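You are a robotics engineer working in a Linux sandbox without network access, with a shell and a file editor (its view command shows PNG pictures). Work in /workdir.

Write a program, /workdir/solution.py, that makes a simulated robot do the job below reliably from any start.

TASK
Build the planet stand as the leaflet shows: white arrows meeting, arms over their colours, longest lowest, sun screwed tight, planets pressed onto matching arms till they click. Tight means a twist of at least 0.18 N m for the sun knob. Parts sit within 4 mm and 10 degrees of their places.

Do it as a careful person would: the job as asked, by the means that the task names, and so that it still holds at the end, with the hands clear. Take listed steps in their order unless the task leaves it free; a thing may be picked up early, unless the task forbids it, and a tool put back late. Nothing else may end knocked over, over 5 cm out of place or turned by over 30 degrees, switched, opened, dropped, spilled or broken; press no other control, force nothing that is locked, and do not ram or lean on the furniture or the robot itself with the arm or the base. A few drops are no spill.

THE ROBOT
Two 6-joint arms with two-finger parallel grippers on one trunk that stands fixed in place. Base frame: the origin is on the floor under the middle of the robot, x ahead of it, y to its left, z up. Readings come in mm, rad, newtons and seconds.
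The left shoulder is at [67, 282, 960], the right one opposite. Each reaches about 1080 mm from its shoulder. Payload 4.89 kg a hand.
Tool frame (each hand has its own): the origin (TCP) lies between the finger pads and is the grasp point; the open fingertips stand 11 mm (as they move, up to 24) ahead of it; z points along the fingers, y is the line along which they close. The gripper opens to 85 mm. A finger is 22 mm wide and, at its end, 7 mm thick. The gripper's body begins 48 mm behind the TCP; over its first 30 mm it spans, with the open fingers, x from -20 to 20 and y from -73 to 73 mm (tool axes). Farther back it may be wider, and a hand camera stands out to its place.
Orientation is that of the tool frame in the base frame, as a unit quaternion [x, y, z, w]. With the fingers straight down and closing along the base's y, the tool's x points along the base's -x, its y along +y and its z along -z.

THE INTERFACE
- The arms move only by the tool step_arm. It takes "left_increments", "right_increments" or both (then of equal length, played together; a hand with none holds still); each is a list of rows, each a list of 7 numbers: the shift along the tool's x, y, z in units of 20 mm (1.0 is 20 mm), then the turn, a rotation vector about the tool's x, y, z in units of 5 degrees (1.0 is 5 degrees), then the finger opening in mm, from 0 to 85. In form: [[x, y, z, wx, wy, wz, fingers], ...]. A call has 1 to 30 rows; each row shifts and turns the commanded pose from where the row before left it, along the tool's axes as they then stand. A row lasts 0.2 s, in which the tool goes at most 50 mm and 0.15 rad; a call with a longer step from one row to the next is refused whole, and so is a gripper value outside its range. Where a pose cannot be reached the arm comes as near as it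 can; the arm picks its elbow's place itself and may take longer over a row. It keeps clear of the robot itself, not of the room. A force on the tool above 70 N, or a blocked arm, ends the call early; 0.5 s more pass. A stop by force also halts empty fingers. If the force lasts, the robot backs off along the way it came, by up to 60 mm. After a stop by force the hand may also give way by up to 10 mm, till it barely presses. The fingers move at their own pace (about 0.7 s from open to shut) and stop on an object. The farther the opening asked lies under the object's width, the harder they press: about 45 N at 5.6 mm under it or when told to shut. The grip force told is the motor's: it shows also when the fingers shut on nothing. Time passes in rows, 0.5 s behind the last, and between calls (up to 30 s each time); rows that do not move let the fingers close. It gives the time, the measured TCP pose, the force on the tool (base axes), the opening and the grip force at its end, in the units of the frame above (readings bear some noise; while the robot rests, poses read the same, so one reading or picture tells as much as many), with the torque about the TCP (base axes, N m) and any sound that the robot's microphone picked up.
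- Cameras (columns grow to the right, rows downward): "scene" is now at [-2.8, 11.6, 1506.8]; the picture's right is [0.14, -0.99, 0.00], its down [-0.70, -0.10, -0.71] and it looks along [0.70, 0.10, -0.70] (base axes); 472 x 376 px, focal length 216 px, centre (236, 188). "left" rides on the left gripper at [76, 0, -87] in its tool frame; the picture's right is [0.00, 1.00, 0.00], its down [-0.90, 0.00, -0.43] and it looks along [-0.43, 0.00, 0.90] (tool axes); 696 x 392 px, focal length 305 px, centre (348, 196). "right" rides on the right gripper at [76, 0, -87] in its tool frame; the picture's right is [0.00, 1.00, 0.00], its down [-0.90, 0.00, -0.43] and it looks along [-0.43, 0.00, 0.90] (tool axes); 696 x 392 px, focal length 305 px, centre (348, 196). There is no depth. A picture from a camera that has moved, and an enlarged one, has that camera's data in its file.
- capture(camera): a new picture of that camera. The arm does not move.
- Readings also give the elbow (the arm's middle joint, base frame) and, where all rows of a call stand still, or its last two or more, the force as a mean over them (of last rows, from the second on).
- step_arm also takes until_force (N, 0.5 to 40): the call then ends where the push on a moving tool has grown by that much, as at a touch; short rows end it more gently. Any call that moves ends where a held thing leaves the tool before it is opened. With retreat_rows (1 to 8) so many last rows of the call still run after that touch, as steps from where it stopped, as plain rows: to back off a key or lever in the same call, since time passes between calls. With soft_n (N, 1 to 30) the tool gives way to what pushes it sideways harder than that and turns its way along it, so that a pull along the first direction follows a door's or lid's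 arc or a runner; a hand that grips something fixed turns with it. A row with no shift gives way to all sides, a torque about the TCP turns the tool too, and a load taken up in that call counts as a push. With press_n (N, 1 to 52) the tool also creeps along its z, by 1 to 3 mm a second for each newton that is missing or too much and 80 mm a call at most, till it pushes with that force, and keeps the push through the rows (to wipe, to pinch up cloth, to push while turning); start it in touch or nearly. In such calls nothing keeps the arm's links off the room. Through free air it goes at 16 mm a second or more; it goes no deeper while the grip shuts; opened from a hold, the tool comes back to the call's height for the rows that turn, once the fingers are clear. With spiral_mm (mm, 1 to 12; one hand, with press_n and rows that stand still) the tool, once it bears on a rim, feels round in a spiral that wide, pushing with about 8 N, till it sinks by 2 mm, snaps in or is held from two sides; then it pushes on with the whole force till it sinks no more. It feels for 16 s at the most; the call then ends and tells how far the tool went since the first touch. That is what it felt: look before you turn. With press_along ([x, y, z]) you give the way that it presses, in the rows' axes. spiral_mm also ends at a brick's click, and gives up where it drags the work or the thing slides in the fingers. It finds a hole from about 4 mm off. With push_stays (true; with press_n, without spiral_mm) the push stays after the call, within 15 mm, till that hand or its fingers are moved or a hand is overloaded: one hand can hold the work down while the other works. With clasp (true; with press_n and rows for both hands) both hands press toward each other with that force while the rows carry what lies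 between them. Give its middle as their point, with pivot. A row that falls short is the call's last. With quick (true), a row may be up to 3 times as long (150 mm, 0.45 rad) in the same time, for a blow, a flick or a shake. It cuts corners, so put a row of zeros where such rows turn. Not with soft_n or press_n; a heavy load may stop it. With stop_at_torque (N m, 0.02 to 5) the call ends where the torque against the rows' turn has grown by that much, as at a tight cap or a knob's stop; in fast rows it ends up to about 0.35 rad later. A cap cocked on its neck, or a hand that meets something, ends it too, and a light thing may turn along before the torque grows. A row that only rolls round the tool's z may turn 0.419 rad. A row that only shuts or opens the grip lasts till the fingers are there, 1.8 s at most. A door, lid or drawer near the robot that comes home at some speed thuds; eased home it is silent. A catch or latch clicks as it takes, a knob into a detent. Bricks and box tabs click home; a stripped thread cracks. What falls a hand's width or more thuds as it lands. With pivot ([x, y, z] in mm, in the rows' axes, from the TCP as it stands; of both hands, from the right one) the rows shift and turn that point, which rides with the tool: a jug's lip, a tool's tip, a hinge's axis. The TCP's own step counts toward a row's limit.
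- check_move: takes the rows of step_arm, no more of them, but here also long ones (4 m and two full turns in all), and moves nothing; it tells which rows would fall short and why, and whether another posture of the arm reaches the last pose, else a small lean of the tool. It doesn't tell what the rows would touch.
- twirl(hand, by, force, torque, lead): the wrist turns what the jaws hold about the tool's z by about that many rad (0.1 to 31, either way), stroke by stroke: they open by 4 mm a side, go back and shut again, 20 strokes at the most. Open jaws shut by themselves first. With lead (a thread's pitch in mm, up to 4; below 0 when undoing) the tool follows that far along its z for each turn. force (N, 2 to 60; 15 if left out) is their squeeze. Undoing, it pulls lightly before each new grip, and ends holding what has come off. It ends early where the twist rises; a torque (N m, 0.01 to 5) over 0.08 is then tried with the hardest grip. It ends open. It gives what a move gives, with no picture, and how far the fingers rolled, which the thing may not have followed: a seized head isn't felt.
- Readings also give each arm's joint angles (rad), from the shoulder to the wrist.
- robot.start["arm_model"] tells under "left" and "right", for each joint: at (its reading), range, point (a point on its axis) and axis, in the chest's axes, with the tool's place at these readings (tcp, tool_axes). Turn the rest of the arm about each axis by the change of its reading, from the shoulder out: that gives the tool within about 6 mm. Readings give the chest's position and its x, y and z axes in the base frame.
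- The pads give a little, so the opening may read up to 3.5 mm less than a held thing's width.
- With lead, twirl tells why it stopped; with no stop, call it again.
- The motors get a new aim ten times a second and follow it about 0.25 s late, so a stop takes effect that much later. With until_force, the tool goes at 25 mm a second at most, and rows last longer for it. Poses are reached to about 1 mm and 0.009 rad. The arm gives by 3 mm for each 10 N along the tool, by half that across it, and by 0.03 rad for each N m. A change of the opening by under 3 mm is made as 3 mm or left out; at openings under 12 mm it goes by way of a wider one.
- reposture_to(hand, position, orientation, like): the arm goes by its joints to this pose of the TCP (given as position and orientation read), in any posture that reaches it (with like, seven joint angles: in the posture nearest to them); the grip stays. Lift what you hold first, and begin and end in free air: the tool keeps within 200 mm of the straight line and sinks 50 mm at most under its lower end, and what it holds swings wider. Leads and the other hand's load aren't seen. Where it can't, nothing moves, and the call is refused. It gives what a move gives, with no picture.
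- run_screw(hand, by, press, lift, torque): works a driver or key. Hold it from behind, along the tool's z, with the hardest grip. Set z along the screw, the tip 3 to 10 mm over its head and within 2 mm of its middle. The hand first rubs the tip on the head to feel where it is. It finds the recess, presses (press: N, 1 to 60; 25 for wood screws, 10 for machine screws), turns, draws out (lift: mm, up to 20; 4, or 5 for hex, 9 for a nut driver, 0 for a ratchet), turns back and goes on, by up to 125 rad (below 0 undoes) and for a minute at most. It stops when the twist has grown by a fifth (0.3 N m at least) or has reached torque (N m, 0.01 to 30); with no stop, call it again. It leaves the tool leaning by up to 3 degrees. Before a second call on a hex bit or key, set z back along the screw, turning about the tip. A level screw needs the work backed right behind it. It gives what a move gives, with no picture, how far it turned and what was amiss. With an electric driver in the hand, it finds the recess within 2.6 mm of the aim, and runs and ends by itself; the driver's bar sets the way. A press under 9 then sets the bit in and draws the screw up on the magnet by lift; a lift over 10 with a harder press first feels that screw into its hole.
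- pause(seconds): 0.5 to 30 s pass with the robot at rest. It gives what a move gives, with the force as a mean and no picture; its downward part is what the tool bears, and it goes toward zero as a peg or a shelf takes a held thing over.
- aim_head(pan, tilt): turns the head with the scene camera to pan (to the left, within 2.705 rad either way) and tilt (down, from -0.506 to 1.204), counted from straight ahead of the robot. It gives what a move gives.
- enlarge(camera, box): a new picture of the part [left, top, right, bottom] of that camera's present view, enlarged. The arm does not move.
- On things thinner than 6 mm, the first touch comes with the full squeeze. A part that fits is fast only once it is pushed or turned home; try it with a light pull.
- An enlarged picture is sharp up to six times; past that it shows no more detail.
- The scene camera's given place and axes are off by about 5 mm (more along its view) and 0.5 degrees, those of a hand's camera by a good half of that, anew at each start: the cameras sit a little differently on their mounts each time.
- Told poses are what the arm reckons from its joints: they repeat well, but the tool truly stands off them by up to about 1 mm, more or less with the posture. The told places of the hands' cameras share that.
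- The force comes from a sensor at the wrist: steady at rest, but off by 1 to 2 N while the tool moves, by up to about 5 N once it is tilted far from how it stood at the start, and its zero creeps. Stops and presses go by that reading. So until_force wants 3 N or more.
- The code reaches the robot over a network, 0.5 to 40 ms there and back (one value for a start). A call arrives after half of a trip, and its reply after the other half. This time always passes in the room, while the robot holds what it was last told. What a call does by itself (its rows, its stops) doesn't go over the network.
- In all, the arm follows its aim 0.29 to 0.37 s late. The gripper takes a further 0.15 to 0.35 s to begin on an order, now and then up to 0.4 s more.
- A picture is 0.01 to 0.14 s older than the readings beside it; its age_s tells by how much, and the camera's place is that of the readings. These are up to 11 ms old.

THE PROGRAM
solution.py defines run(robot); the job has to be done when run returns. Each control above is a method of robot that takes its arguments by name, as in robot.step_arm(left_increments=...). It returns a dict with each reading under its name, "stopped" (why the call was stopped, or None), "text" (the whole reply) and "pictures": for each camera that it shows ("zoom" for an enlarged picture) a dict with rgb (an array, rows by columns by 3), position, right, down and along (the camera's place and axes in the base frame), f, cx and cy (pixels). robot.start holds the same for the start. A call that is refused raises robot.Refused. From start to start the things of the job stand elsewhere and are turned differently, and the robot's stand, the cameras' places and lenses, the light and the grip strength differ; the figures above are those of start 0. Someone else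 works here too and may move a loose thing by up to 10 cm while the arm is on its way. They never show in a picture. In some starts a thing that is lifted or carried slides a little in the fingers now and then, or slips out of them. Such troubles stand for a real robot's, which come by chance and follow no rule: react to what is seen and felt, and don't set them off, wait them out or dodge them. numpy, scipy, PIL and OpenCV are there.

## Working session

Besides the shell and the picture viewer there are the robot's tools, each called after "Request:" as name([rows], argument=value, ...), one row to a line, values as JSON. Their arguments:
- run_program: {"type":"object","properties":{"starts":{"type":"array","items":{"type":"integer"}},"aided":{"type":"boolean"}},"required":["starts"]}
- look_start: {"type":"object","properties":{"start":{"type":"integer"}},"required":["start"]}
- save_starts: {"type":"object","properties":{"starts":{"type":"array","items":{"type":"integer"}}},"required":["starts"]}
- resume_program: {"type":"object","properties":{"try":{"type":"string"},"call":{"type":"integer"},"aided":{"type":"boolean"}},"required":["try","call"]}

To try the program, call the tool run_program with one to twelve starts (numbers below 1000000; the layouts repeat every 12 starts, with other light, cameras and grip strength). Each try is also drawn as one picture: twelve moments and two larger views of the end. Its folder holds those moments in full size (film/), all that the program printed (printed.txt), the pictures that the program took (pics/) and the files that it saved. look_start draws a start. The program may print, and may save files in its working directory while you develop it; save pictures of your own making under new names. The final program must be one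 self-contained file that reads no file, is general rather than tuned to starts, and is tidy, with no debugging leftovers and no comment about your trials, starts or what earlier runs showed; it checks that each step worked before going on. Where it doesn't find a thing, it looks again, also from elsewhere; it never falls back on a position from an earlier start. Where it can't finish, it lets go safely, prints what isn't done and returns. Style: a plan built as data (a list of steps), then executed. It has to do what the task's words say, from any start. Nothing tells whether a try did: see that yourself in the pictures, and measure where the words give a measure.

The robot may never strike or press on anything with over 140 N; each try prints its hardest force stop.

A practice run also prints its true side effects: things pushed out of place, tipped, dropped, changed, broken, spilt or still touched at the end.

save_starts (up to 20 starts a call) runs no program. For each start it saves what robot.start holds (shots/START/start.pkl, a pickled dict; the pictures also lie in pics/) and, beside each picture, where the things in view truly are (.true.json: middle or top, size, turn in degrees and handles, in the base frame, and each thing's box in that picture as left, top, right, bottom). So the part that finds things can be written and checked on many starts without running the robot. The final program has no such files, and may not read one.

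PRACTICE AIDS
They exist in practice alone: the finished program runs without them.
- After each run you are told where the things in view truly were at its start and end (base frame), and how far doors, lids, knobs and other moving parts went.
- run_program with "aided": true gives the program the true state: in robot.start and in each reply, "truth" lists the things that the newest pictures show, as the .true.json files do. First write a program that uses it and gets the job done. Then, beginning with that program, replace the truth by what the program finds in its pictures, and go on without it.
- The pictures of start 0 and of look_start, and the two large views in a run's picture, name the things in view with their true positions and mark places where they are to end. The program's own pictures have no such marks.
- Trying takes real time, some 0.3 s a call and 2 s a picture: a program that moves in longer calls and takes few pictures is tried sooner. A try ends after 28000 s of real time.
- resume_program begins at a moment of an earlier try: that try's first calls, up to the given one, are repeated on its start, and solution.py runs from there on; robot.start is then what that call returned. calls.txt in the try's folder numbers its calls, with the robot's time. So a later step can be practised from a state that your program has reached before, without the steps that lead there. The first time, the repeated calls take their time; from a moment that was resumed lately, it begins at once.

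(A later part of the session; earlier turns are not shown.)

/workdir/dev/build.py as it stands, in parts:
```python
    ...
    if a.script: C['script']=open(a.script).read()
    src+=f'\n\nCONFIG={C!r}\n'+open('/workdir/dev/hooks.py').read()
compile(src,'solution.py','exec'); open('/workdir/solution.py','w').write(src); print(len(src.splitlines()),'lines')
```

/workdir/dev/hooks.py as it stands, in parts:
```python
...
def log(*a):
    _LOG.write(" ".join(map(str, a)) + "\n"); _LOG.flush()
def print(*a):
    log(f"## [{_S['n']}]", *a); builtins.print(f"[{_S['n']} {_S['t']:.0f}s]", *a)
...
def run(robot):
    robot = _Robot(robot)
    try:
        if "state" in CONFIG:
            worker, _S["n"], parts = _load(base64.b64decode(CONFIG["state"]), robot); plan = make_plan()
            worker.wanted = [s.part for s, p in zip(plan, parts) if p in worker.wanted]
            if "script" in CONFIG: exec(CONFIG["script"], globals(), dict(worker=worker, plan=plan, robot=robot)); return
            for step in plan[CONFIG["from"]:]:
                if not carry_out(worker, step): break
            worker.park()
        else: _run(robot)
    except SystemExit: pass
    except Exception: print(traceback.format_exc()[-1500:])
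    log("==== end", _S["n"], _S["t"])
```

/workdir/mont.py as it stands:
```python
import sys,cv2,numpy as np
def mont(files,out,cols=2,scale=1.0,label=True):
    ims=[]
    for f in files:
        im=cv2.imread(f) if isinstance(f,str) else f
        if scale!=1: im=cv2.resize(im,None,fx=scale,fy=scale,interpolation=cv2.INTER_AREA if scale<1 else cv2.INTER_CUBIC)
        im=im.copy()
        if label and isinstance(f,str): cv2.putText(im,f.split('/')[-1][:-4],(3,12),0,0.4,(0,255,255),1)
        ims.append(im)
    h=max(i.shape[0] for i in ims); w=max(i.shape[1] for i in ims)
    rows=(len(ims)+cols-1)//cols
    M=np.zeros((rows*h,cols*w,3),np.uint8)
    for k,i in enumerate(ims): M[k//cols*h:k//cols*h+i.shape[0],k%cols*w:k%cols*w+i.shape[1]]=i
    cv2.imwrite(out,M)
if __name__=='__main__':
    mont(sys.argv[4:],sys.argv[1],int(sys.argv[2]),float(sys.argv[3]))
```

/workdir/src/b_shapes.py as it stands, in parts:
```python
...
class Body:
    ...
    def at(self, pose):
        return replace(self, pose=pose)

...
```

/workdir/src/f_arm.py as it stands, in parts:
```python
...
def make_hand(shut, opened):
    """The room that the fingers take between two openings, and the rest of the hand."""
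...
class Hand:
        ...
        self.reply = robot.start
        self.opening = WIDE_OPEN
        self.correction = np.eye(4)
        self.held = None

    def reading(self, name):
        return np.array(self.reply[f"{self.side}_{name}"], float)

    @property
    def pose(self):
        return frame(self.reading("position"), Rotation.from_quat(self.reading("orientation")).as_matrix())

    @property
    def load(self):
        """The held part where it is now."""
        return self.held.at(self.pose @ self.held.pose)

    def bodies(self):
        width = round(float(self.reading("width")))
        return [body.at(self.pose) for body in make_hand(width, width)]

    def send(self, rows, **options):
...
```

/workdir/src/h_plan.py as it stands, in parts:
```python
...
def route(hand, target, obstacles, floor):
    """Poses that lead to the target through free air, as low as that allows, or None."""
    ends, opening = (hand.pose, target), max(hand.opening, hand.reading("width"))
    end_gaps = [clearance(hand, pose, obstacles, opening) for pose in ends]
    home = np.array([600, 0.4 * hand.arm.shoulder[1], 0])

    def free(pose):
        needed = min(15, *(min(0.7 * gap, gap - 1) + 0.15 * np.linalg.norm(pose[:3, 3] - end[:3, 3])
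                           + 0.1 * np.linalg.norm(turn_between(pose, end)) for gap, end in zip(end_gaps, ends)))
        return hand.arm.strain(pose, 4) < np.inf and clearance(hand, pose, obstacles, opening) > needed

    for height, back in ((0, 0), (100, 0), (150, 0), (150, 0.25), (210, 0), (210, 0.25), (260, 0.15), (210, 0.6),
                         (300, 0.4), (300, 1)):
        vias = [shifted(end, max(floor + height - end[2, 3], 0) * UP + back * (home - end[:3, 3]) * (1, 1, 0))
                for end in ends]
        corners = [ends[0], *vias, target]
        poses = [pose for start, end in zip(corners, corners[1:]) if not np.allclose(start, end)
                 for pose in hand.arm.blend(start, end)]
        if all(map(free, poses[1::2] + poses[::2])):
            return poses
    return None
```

```bash
cd /workdir && python3 - <<'E'
s=open('src/f_arm.py').read()
s=s.replace('''    @property
    def load(self):''','''    @property
    def width(self):
        return self.reply[f"{self.side}_width"]

    @property
    def load(self):''').replace('''        width = round(float(self.reading("width")))
        return [body.at(self.pose) for body in make_hand(width, width)]''','''        return [body.at(self.pose) for body in make_hand(round(self.width), round(self.width))]''').replace('self.reading("width")','self.width')
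open('src/f_arm.py','w').write(s)
s=open('src/h_plan.py').read().replace('hand.reading("width")','hand.width'); open('src/h_plan.py','w').write(s)
s=open('dev/hooks.py').read().replace("print(traceback.format_exc()[-1500:])","log(traceback.format_exc()); print('CRASH', traceback.format_exc()[-100:])"); open('dev/hooks.py','w').write(s)
E
cat runs/010_start*/log.txt | grep -a fit | cut -c1-190; ls runs/010_start8/fits; python3 - <<'E'
import cv2,glob,sys
sys.path.insert(0,'/workdir')
from mont import mont
mont([glob.glob('/workdir/runs/010_start8/fits/*tray.jpg')[0]],'/workdir/v/a.png',1)
E
```

```text
   fit1 calibrate finger marks q=1.00 at [ 400.61  409.09 1088.22] d [ 0.94 -0.29 -1.74] rot [ 0.    0.02 -0.05] tilt 179.9 yaw 179.9
   fit2 calibrate finger marks q=0.91 at [ 399.81 -409.08 1094.15] d [-0.76  0.44  5.  ] rot [-0.08  0.    0.06] tilt 179.9 yaw 179.9
   fit3 find_base base q=0.88 at [860.84  91.97 775.54] d [-1.16  1.97  2.04] rot [-0.    0.    2.35] tilt 0.0 yaw 89.4
   fit4 find_fixtures tray q=0.67 at [823.43 112.1  752.04] d [ 2.59 19.67 -0.  ] rot [ 0.   -0.    0.17] tilt 0.0 yaw 89.5
   fit1 calibrate finger marks q=0.87 at [ 398.64  410.82 1093.71] d [-1.63  1.09  3.92] rot [-0.07 -0.04 -0.  ] tilt 180.0 yaw 179.9
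   fit2 calibrate finger marks q=1.00 at [ 398.16 -409.25 1086.02] d [-1.52  0.01 -2.77] rot [-0.01  0.01  0.06] tilt 179.9 yaw 179.9
   fit3 find_base base q=0.89 at [864.41  34.76 760.89] d [ 12.41   0.76 -12.61] rot [-0.    0.    0.42] tilt 0.0 yaw 90.4
   fit4 find_fixtures tray q=0.77 at [828.36  14.43 737.39] d [  3.94 -20.04   0.  ] rot [-0.    0.    0.28] tilt 0.0 yaw 90.7
   fit1 calibrate finger marks q=0.97 at [ 398.97  409.65 1089.31] d [-0.66 -0.41 -1.02] rot [ 0.15 -0.02 -0.04] tilt 179.9 yaw 179.9
   fit2 calibrate finger marks q=1.00 at [ 396.96 -413.36 1090.84] d [-3.23 -3.53  2.42] rot [ 0.06  0.06 -0.  ] tilt 179.8 yaw 179.9
   fit3 find_base base q=0.85 at [869.51  22.37 776.29] d [-2.49  2.37  2.79] rot [-0.   0.   2.1] tilt 0.0 yaw 89.1
   fit4 find_fixtures tray q=0.62 at [831.64  37.29 752.79] d [ 2.13 14.29  0.  ] rot [-0.    0.    1.16] tilt 0.0 yaw 90.3
   fit1 calibrate finger marks q=0.97 at [ 397.97  408.37 1093.21] d [-1.46 -1.29  4.17] rot [0.01 0.07 0.02] tilt 179.9 yaw 179.8
   fit2 calibrate finger marks q=0.96 at [ 396.62 -409.8  1090.29] d [-3.55  1.08  1.71] rot [ 0.01  0.07 -0.01] tilt 179.9 yaw 179.9
   fit3 find_base base q=0.91 at [908.36 130.69 766.23] d [10.36  2.69 -7.27] rot [0.   0.   1.22] tilt 0.0 yaw 88.2
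   fit4 find_fixtures tray q=0.69 at [872.04 149.19 742.73] d [ 3.65 17.26  0.  ] rot [ 0.   -0.    1.59] tilt 0.0 yaw 89.8
001.pkl
001_calibrate_finger_marks.jpg
002.pkl
002_calibrate_finger_marks.jpg
003.pkl
003_find_base_base.jpg
004_find_fixtures_tray.jpg
```

View /workdir/v/a.png

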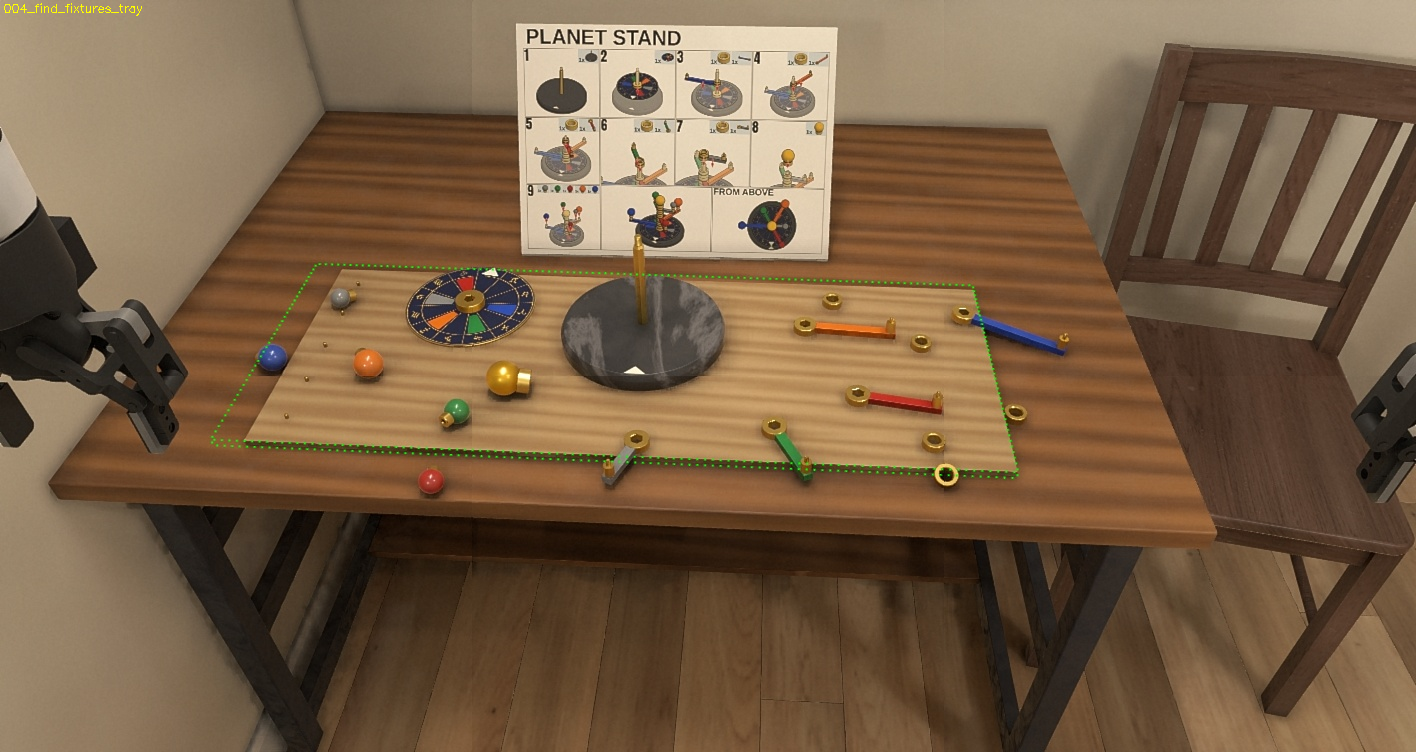

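```bash
cd /workdir; wc -l src/*.py dev/*.py; cat src/a_geometry.py src/b_shapes.py src/c_parts.py
```

```text
   100 src/a_geometry.py
   153 src/b_shapes.py
   106 src/c_parts.py
   145 src/d_fit.py
    68 src/e_spot.py
   194 src/f_arm.py
   148 src/g_bench.py
   153 src/h_plan.py
   215 src/i_work.py
   142 src/j_steps.py
    15 dev/b1.py
    12 dev/build.py
    27 dev/c1.py
    50 dev/cal.py
    37 dev/dims.py
    25 dev/e1.py
    40 dev/e2.py
    34 dev/e3.py
    64 dev/e4.py
    15 dev/eng.py
    91 dev/hooks.py
    59 dev/lib0.py
    55 dev/m1.py
     7 dev/m2.py
    38 dev/m3.py
     7 dev/m4.py
    31 dev/m5.py
    28 dev/m6.py
    20 dev/ov.py
    18 dev/pic.py
    17 dev/t1.py
    20 dev/t2.py
     6 dev/t3.py
  2140 total
"""Builds the planet stand: dial, five arms with spacers, sun knob, five planets.

Lengths are in mm, forces in N, angles in degrees.  A frame is a 4x4 matrix.
"""
from dataclasses import dataclass, field, replace
from functools import cached_property, lru_cache
from itertools import product

import cv2
import numpy as np
from scipy.ndimage import gaussian_filter1d
from scipy.spatial.transform import Rotation

# --------------------------------------------------------------------------
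# Frames
# --------------------------------------------------------------------------

UP = np.array([0.0, 0.0, 1.0])


def frame(place=(0, 0, 0), axes=None):
    result = np.eye(4)
    result[:3, 3] = place
    if axes is not None:
        result[:3, :3] = axes
    return result


def turn(vector):
    """The rotation matrix of a rotation vector in degrees."""
    return Rotation.from_rotvec(np.radians(vector)).as_matrix()


def turn_between(first, second):
    """The rotation vector in degrees that takes one set of axes to another."""
    return np.degrees(Rotation.from_matrix(second[:3, :3] @ first[:3, :3].T).as_rotvec())


def inverse(pose):
    return frame(-pose[:3, :3].T @ pose[:3, 3], pose[:3, :3].T)


def carry(pose, points):
    return np.asarray(points, float) @ pose[:3, :3].T + pose[:3, 3]


def shifted(pose, shift):
    return frame(pose[:3, 3] + shift, pose[:3, :3])


def raised(pose, height):
    return shifted(pose, height * UP)


def turned(pose, vector, pivot=None):
    """The pose turned about a pivot (its own origin if none is given)."""
    pivot = pose[:3, 3] if pivot is None else pivot
    rotation = turn(vector)
    return frame(pivot + rotation @ (pose[:3, 3] - pivot), rotation @ pose[:3, :3])


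def unit(vectors):
    return vectors / np.maximum(np.linalg.norm(vectors, axis=-1, keepdims=True), 1e-9)


def heading(degrees):
    radians = np.radians(np.asarray(degrees, float))
    return np.stack([np.cos(radians), np.sin(radians), np.zeros_like(radians)], -1)


def bearing(vector):
    return float(np.degrees(np.arctan2(vector[1], vector[0])))


def wrapped(degrees):
    return (degrees + 180) % 360 - 180


def swing(first, second):
    """The shortest rotation vector that takes one direction to another."""
    axis = np.cross(first, second)
    return unit(axis) * np.degrees(np.arctan2(np.linalg.norm(axis), np.dot(first, second)))


def tilt_of(pose):
    return float(np.degrees(np.arccos(np.clip(pose[2, 2], -1, 1))))


def level(place, yaw=0.0):
    return frame(place, turn(yaw * UP))


def span(low, high, step):
    return np.arange(low, high + step / 2, step, dtype=float)


def grid(xs, ys, height):
    return np.stack(np.meshgrid(xs, ys, [height]), -1).reshape(-1, 3)


# --------------------------------------------------------------------------
# Shapes
# --------------------------------------------------------------------------

def line_samples(start, end, spacing):
    """Points along a straight edge, each with the edge's direction: rows of six."""
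    count = int(np.clip(round(np.linalg.norm(end - start) / spacing), 1, 120))
    points = start + np.outer((np.arange(count) + 0.5) / count, end - start)
    return np.hstack([points, np.tile(unit(end - start), (count, 1))])


def circle_samples(centre, radius, spacing, axes=np.eye(3)):
    count = int(np.clip(2 * np.pi * radius / spacing, 12, 96))
    angles = np.arange(count) * 360 / count
    return np.hstack([centre + radius * heading(angles) @ axes.T, heading(angles + 90) @ axes.T])


@dataclass
class Prism:
    """A round, oblong (4 sides) or hexagonal solid along z; outline lists (radius, z) upward."""
    colour: str
    outline: list
    sides: int = 0
    at: tuple = (0.0, 0.0)
    longer: float = 0.0
    hole: "Prism" = None

    def beside(self, points):
        x, y = abs(points[..., 0] - self.at[0]), abs(points[..., 1] - self.at[1])
        if self.sides == 6:
            across = np.maximum(x, 0.5 * x + 0.866 * y)
        elif self.sides == 4:
            across = np.maximum(x - self.longer, y)
        else:
            across = np.hypot(x, y)
        radii, heights = np.transpose(self.outline)
        return across - np.interp(points[..., 2], heights, radii)

    def distance(self, points):
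        z = points[..., 2]
        result = np.maximum(self.beside(points), np.maximum(self.outline[0][1] - z, z - self.outline[-1][1]))
        return result if self.hole is None else np.maximum(result, -self.hole.beside(points))

    def upright_edges(self, radius, z, eye):
        """Where the upright edges, or a round solid's flanks as seen from the eye, pass at height z."""
        if self.sides == 4:
            flat = np.array([[1, 1, 0], [-1, 1, 0], [-1, -1, 0], [1, -1, 0]]) * [radius + self.longer, radius, 0]
        elif self.sides == 6:
            flat = heading(np.arange(30.0, 390, 60)) * radius / 0.866
        else:
            toward = eye[:2] - self.at
            half = np.degrees(np.arccos(min(radius / max(np.linalg.norm(toward), 1e-6), 1.0)))
            flat = heading(bearing(toward) + np.array([-half, half])) * radius
        return flat + [*self.at, z]

    def edges(self, eye, spacing):
        rings = [self.upright_edges(radius, z, eye) for radius, z in self.outline]
        found = [line_samples(a, b, spacing) for low, high in zip(rings, rings[1:])
                 for a, b in zip(low, high) if np.linalg.norm(b - a) > spacing / 2]
        for ring, (radius, z) in zip(rings, self.outline):
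            if self.sides:
                found += [line_samples(a, b, spacing) for a, b in zip(ring, np.roll(ring, 1, 0))]
            else:
                found.append(circle_samples(np.array([*self.at, z]), radius, spacing))
        return np.vstack(found + ([self.hole.edges(eye, spacing)] if self.hole else []))

    @cached_property
    def skin(self):
        """Points that outline the solid from every side."""
        solid = replace(self, hole=None)
        eyes = 1e4 * heading(np.array([0.0] if self.sides else [0.0, 60.0, 120.0]))
        return np.unique(np.vstack([solid.edges(eye, 4.0)[:, :3] for eye in eyes]).round(2), axis=0)


@dataclass
class Ball:
    colour: str
    radius: float

    def distance(self, points):
        return np.linalg.norm(points, axis=-1) - self.radius

    def edges(self, eye, spacing):
        share = self.radius / np.linalg.norm(eye)
        return circle_samples(eye * share ** 2, self.radius * np.sqrt(1 - share ** 2), spacing / 2,
                              turn(swing(UP, unit(eye))))

    @cached_property
    def skin(self):
        return np.vstack([circle_samples(z * self.radius * UP, self.radius * np.sqrt(1 - z * z), 5.0)[:, :3]
                          for z in np.sin(np.radians(np.arange(-80, 81, 20)))])


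@dataclass
class Print:
    """Straight edges of a pattern on a surface, each given by its two ends."""
    ends: np.ndarray
    colour: str = None

    def distance(self, points):
        return np.full(points.shape[:-1], np.inf)

    def edges(self, eye, spacing):
        return np.vstack([line_samples(start, end, spacing) for start, end in np.asarray(self.ends, float)])

    @cached_property
    def skin(self):
        return np.reshape(self.ends, (-1, 3))


def disc(colour, radius, low, high, chamfer=0.0, **more):
    outline = [(radius - chamfer, low), (radius, low + chamfer), (radius, high - chamfer), (radius - chamfer, high)]
    return Prism(colour, outline if chamfer else outline[1:3], **more)


def block(colour, xs, ys, zs):
    half_x, half_y = abs(xs[1] - xs[0]) / 2, abs(ys[1] - ys[0]) / 2
    return Prism(colour, [(half_y, min(zs)), (half_y, max(zs))], 4, (np.mean(xs), np.mean(ys)), half_x - half_y)


@dataclass(eq=False)
class Body:
    """Solids that move together."""
    name: str
    solids: list
    pose: np.ndarray = field(default_factory=frame)
    skin: np.ndarray = None

    def __post_init__(self):
        if self.skin is None:
            self.skin = np.vstack([solid.skin for solid in self.solids])

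    @property
    def place(self):
        return self.pose[:3, 3]

    def at(self, pose):
        return replace(self, pose=pose)

    def points(self):
        return carry(self.pose, self.skin)

    def distance(self, points):
        local = carry(inverse(self.pose), points)
        return np.min([solid.distance(local) for solid in self.solids], axis=0)


def gap_between(first, second):
    """The least distance between two bodies; below zero where they overlap."""
    gap = second.distance(first.points()).min()
    return gap if gap > 45 else min(gap, first.distance(second.points()).min())


# --------------------------------------------------------------------------
# The kit.  A ring's origin is the middle of its hole, a knob's the middle of
# its ball, the base's the foot of the post.  z is up when a part is in place;
# x runs along an arm, and the white arrows lie on y.
# --------------------------------------------------------------------------

ARM_LENGTHS = {"blue": 122.0, "orange": 104.0, "red": 88.0, "green": 72.0, "grey": 56.0}
SECTORS = {"blue": 0.0, "red": 120.0, "grey": 180.0, "orange": 240.0, "green": 300.0}
PLANET_RADII = {"grey": 12.0, "green": 14.0, "red": 13.0, "orange": 17.0, "blue": 16.0}
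BASE_HEIGHT, TRAY_HEIGHT = 23.5, 9.0
HEX_HEIGHT, POST_HEIGHT = 113.0, 125.0
BOSS_TOP, PEG_TOP = 17.0, 25.0


@dataclass(eq=False)
class Part(Body):
    """width is what the fingers span; marks pair a colour with points that show it;
    way is how far the part goes down its post or peg."""
    knob: bool = False
    keyed: bool = False
    width: float = 0.0
    marks: list = ()
    way: float = 0.0

    @property
    def depth(self):
        """How far the underside lies below the origin."""
        return -self.skin[:, 2].min()


def around(radius, z=0.0, count=16):
    return radius * heading(np.arange(count) * 360 / count) + z * UP


def arrow(tip, foot, z):
    corners = np.array([(0, tip, z), (12, foot, z), (-12, foot, z)], float)
    inside = np.vstack([corners.mean(0), (corners + corners.mean(0)) / 2])
    return Print(np.stack([corners, np.roll(corners, 1, 0)], 1)), ("white", inside)


def hexagonal_hole(low, high):
    return disc("brass", 6.4, low, high, sides=6)


def make_post():
    return Body("post", [
        Prism("brass", [(6, 0), (6, HEX_HEIGHT - 3.4), (4.3, HEX_HEIGHT + 0.4)], sides=6),
        Prism("brass", [(4, HEX_HEIGHT + 0.4), (4, POST_HEIGHT - 1.5), (3, POST_HEIGHT)])])


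def make_base():
    outline, white = arrow(82, 94.3, 0.1)
    marble = Prism("marble", [(100, -BASE_HEIGHT), (100, -8), (96, 0)])
    marks = [("marble", np.vstack([around(50), around(75), around(93, count=32), around(97, -18, 32)])),
             ("brass", np.outer(span(20, 110, 10), UP)), white]
    return Part("base", [marble, outline], keyed=True, marks=marks)


def make_dial():
    outline, white = arrow(81.5, 65.5, -4.9)
    corners = np.array([[[radius * heading(angle + side) - 4.9 * UP for radius in (23, 61)]
                         for side in (-11.5, 11.5)] for angle in SECTORS.values()])
    hole = hexagonal_hole(-8, 5)
    solids = [disc("brass", 18, -5, 5, hole=hole), disc("navy", 81.5, -8, -5, hole=hole),
              outline, Print(corners.reshape(-1, 2, 3))]
    marks = [("brass", around(14, 3)), ("navy", 45 * heading(span(30, 330, 60)) - 5 * UP), white]
    marks += [(colour, np.outer(span(30, 54, 8), heading(angle)) - 5 * UP) for colour, angle in SECTORS.items()]
    return Part("dial", solids, keyed=True, width=36, marks=marks)


def make_arm(colour):
    length = ARM_LENGTHS[colour]
    solids = [disc("brass", 14, -5, 5, 0.6, hole=hexagonal_hole(-5, 5)),
              block(colour, (12, length + 7), (-6, 6), (-5, 3)),
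              disc("brass", 5.8, 3, BOSS_TOP, at=(length, 0)),
              Prism("brass", [(2.5, BOSS_TOP), (2.5, PEG_TOP - 1.5), (1.2, PEG_TOP)], at=(length, 0))]
    marks = [("brass", around(11, 3)), (colour, grid(span(22, length - 14, 5), (-3, 3), 0))]
    return Part(f"{colour} arm", solids, keyed=True, width=28, marks=marks)


def make_spacer():
    hole = Prism("brass", [(8.35, -5), (7.35, -4), (7.35, 4), (8.35, 5)])
    marks = [("brass", np.vstack([around(10, 4), around(10.5, -1)])), ("not brass", around(20))]
    return Part("spacer", [disc("brass", 12.5, -5, 5, 0.6, hole=hole)], width=25, marks=marks)


def make_knob(name, colour, radius, collar, length, bore):
    ball, end = Ball(colour, radius), -radius - length
    hole = Prism("brass", [(bore + 1.4, end), (bore, end + 1.5), (bore, end + 7)])
    marks = [(colour, 0.85 * ball.skin[::2]), (f"not {colour}", around(1.7 * radius))]
    solids = [ball, disc("brass", collar, end, -np.sqrt(radius ** 2 - collar ** 2), hole=hole)]
    return Part(name, solids, knob=True, width=2 * radius, marks=marks)


def make_planet(colour):
    return make_knob(f"{colour} planet", colour, PLANET_RADII[colour], 7.4, 7.0, 2.9)


def make_sun():
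    return make_knob("sun", "brass", 20.0, 13.0, 10.0, 4.0)


def make_tray():
    return Body("tray", [block("wood", (-440, 440), (-165, 165), (-TRAY_HEIGHT, 0))])
```

```bash
cd /workdir; cat src/d_fit.py src/e_spot.py
```

```text
# --------------------------------------------------------------------------
# Pictures, and fitting a body's edges to them
# --------------------------------------------------------------------------

class View:
    """A picture with the frame of its camera (x right, y down, z along the view)."""

    def __init__(self, picture, correction=np.eye(4)):
        axes = np.array([picture["right"], picture["down"], picture["along"]], float).T
        self.told = frame(picture["position"], Rotation.from_matrix(axes).as_matrix())
        self.pose = self.told @ correction
        self.focal = picture["f"]
        self.centre = np.array([picture["cx"], picture["cy"]]) - 0.5
        self.rgb = np.asarray(picture["rgb"], np.float32)
        self.size = np.array(self.rgb.shape[1::-1])
        logs = np.log(cv2.GaussianBlur(self.rgb, (0, 0), 0.8) + 25)
        self.tones = logs @ np.array([[0.33, 1.5, 0], [0.33, -1.5, 1.2], [0.33, 0, -1.2]], np.float32)

    @property
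    def eye(self):
        return self.pose[:3, 3]

    def project(self, points):
        local = carry(inverse(self.pose), points)
        return self.centre + self.focal * local[..., :2] / np.maximum(local[..., 2:], 1e-3)

    def shows(self, pixels, margin=0):
        return np.all((pixels >= margin) & (pixels <= self.size - 1 - margin), axis=-1)

    def on_plane(self, pixels, height):
        """The points at this height that the pixels show."""
        flat = (np.asarray(pixels, float) - self.centre) / self.focal
        rays = np.concatenate([flat, np.ones_like(flat[..., :1])], -1) @ self.pose[:3, :3].T
        return self.eye + rays * (height - self.eye[2]) / np.minimum(rays[..., 2:], -1e-3)

    def pixels_per_mm(self, place):
        return self.focal / np.linalg.norm(place - self.eye)


def sample(image, pixels):
    flat = pixels.astype(np.float32).reshape(len(pixels), -1, 2)
    values = cv2.remap(image, flat[..., 0], flat[..., 1], cv2.INTER_LINEAR, borderMode=cv2.BORDER_REPLICATE)
    return values.reshape(pixels.shape[:-1] + image.shape[2:])


def hidden(points, eye, bodies):
    """Which points have one of the bodies between them and the eye."""
    rays = points[:, None] + np.geomspace(0.4, 110, 44)[:, None] * unit(eye - points)[:, None]
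    return np.any([body.distance(rays).min(1) < -0.05 for body in bodies], axis=0)


def visible_edges(body, view, others):
    """The body's edge points that a view shows, their pixels and the edges' normals there."""
    eye = carry(inverse(body.pose), view.eye)
    spacing = max(0.8, 7 / view.pixels_per_mm(body.place))
    edges = np.vstack([solid.edges(eye, spacing) for solid in body.solids])
    points = carry(body.pose, edges[:, :3])
    pixels = view.project(points)
    along = view.project(points + 0.1 * edges[:, 3:] @ body.pose[:3, :3].T) - pixels
    keep = view.shows(pixels, 4) & (np.linalg.norm(along, axis=1) > 0.02 * view.pixels_per_mm(body.place))
    keep[keep] = ~hidden(points[keep], view.eye, [body, *others])
    return points[keep], pixels[keep], unit(along[keep])[:, ::-1] * [1, -1]


def nudged(pose, step):
    """The pose shifted by step[:3] and turned by step[3:], both in its own axes."""
    return pose @ frame(step[:3], turn(step[3:]))


def edge_profiles(body, views, others, span):
    """For each visible edge point: the edge strength across it, and its pixel shift per step of the pose."""
    strengths, slopes = [], []
    offsets = np.arange(-span, span + 1)
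    for view in views:
        points, pixels, normals = visible_edges(body, view, others)
        if len(points) == 0:
            continue
        across = pixels[:, None] + offsets[:, None] * normals[:, None]
        tones = sum(sample(view.tones, across + side * normals[:, None, ::-1] * [1, -1]) for side in (-2, 0, 2)) / 3
        strengths.append(np.linalg.norm(gaussian_filter1d(tones, 0.8, axis=1, order=1, mode="nearest"), axis=2))
        local = carry(inverse(body.pose), points)
        moved = [view.project(carry(nudged(body.pose, 0.01 * step), local)) for step in np.eye(6)]
        slopes.append(np.stack([((new - pixels) * normals).sum(1) / 0.01 for new in moved], 1))
    if not strengths:
        return np.zeros((0, len(offsets))), np.zeros((0, 6))
    return np.vstack(strengths), np.vstack(slopes)


def search_step(strengths, slopes, spread, offset, rng):
    """The step of the pose that puts most edge points on edges; offset is the way already gone."""
    span = strengths.shape[1] // 2
    merit = strengths / (strengths + 0.04)
    merit = merit - 0.7 * gaussian_filter1d(merit, 5, axis=1, mode="nearest")
    rows = np.arange(len(merit))[:, None]
    steps = np.vstack([np.zeros(6), rng.normal(size=(1500, 6)) * spread])
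    for blur in (4.0, 3.0, 2.0, 1.5, 1.0, 0.7, 0.5, 0.5):
        smooth = gaussian_filter1d(merit, blur, axis=1, mode="constant")
        columns = np.clip(np.rint(slopes @ steps.T).astype(int) + span, 0, 2 * span)
        scores = smooth[rows, columns].mean(0) * blur ** 0.5 - 0.002 * (((steps + offset) / spread) ** 2).sum(1)
        best = steps[np.argsort(-scores)[:40]]
        information = slopes.T @ slopes / len(slopes) / (0.45 * blur) ** 2 + np.diag(4 / spread ** 2)
        jitter = rng.normal(size=(40, 20, 6)) @ np.linalg.cholesky(np.linalg.inv(information)).T
        steps = np.vstack([best, (best[:, None] + jitter).reshape(-1, 6)])
    return best[0]


def polish_step(strengths, slopes, spread, offset):
    """A least-squares step toward the nearest edges, and the share of edge points that have one."""
    span = strengths.shape[1] // 2
    rows = np.arange(len(strengths))
    peaks = (strengths[:, 1:-1] >= strengths[:, :-2]) & (strengths[:, 1:-1] >= strengths[:, 2:])
    liking = peaks * strengths[:, 1:-1] * np.exp(-0.5 * (np.arange(1 - span, span) / 1.8) ** 2)
    best = liking.argmax(1) + 1
    before, top, after = (strengths[rows, best + side] for side in (-1, 0, 1))
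    misses = best - span + np.clip(0.5 * (before - after) / np.minimum(before - 2 * top + after, -1e-9), -0.5, 0.5)
    trust = (liking.max(1) > 0) * top ** 2 / (top ** 2 + 0.03 ** 2)
    step = np.zeros(6)
    for _ in range(6):
        weights = trust / (1 + (misses - slopes @ step) ** 2) ** 2 / 4
        step = np.linalg.solve(slopes.T * weights @ slopes + np.diag(1 / spread ** 2),
                               slopes.T @ (weights * misses) - offset / spread ** 2)
    return step, float(np.mean((abs(misses - slopes @ step) < 1.5) & (trust > 0.15)))


def fit(body, views, spread, others=()):
    """Moves the body onto the edges in the views; returns it and the share of its edges found.

    spread holds how far off its pose may be: three shifts and three turns, in the body's axes.
    """
    spread = np.maximum(np.array(spread, float), 1e-3)
    rng = np.random.default_rng(0)
    offset, share = np.zeros(6), 0.0
    for search in (1.0, 0.4, None, None, None):
        strengths, slopes = edge_profiles(body, views, others, 60 if search else 6)
        if len(slopes) < 15:
            return body, 0.0
        if search:
            some = rng.permutation(len(slopes))[:400]
            step = search_step(strengths[some], slopes[some], spread * search, offset * search ** 2, rng)
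        else:
            step, share = polish_step(strengths, slopes, spread, offset)
        body, offset = body.at(nudged(body.pose, step)), offset + step
    return body, share


# --------------------------------------------------------------------------
# Spotting parts by their colours
# --------------------------------------------------------------------------

SHADES = {"marble": ("marble", "grey", "navy", "white"),
          "navy": ("marble", "navy", "white", *SECTORS)}


class Colours:
    """Which pixels of a view show which colour, less those that known things explain."""

    def __init__(self, view, known=()):
        self.view = view
        red, green, blue = np.moveaxis(cv2.GaussianBlur(view.rgb, (0, 0), 0.6) + 6, 2, 0)
        warm, yellow = np.log(red / green), np.log(green / blue)
        neutral = (abs(warm - 0.06) < 0.15) & (yellow < 0.21)
        self.masks = {
            "brass": (yellow - warm > 0.3) & (warm > 0) & (warm < 0.56) & (yellow > 0.45) | (green > 240),
            "orange": (warm > 0.57) & (warm < 1) & (yellow > 0.68),
            "red": (warm > 0.75) & (yellow < 0.65),
            "green": (warm < -0.15) & (yellow > 0.1),
            "blue": (yellow < -0.33) & (warm < -0.04) & (blue > 60),
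            "grey": neutral & (yellow > -0.15) & (green > 45),
            "marble": neutral & (green < 140),
            "navy": (yellow < 0.1) & (green < 75),
            "white": (warm < 0.2) & (yellow < 0.3) & (green > 125),
            "wood": (warm > 0.2) & (yellow > 0.2)}
        for body in known:
            self.erase(body)

    def erase(self, body, margin=3.0):
        for solid in body.solids:
            if solid.colour not in (None, "wood"):
                points = carry(body.pose, solid.skin)
                outline = cv2.convexHull(np.clip(self.view.project(points), -9999, 9999).round().astype(np.int32))
                covered = cv2.fillConvexPoly(np.zeros(self.view.rgb.shape[:2], np.uint8), outline, 1)
                width = int(np.clip(2 * margin * self.view.pixels_per_mm(points.mean(0)), 1, 40))
                cv2.polylines(covered, [outline], True, 1, width)
                for colour in SHADES.get(solid.colour, [solid.colour] if solid.colour in self.masks else self.masks):
                    self.masks[colour] &= covered == 0

    def share(self, colour, points):
        """The share of the points (along the last axis) that show the colour."""
        pixels = self.view.project(points)
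        columns, rows = np.moveaxis(np.clip(pixels.round(), 0, self.view.size - 1).astype(int), -1, 0)
        shown = self.masks[colour.split()[-1]][rows, columns] & self.view.shows(pixels)
        return (shown != colour.startswith("not ")).mean(-1)

    def likeness(self, part, places, axes):
        shares = [self.share(colour, places[..., None, :] + points @ axes.T) for colour, points in part.marks]
        return np.exp(np.mean(np.log(np.maximum(shares, 0.05)), axis=0))

    def spot(self, part, places):
        """The part, level, at the best of the places for its origin, or None."""
        colour, points = part.marks[0]
        places = places[self.share(colour, places[:, None] + points[::len(points) // 8]) > 0.45]
        places = places[self.share(colour, places[:, None] + points) > 0.55]
        if len(places) == 0:
            return None
        yaws = span(0, 357, 3) if part.keyed else [0.0]
        scores = np.array([self.likeness(part, places, turn(yaw * UP)) for yaw in yaws])
        best_yaw, best_place = np.unravel_index(scores.argmax(), scores.shape)
        if scores.max() < 0.7:
            return None
        alike = (scores[best_yaw] > scores.max() - 0.03) & (np.linalg.norm(places - places[best_place], axis=1) < 8)
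        return part.at(level(places[alike].mean(0), yaws[best_yaw]))
```

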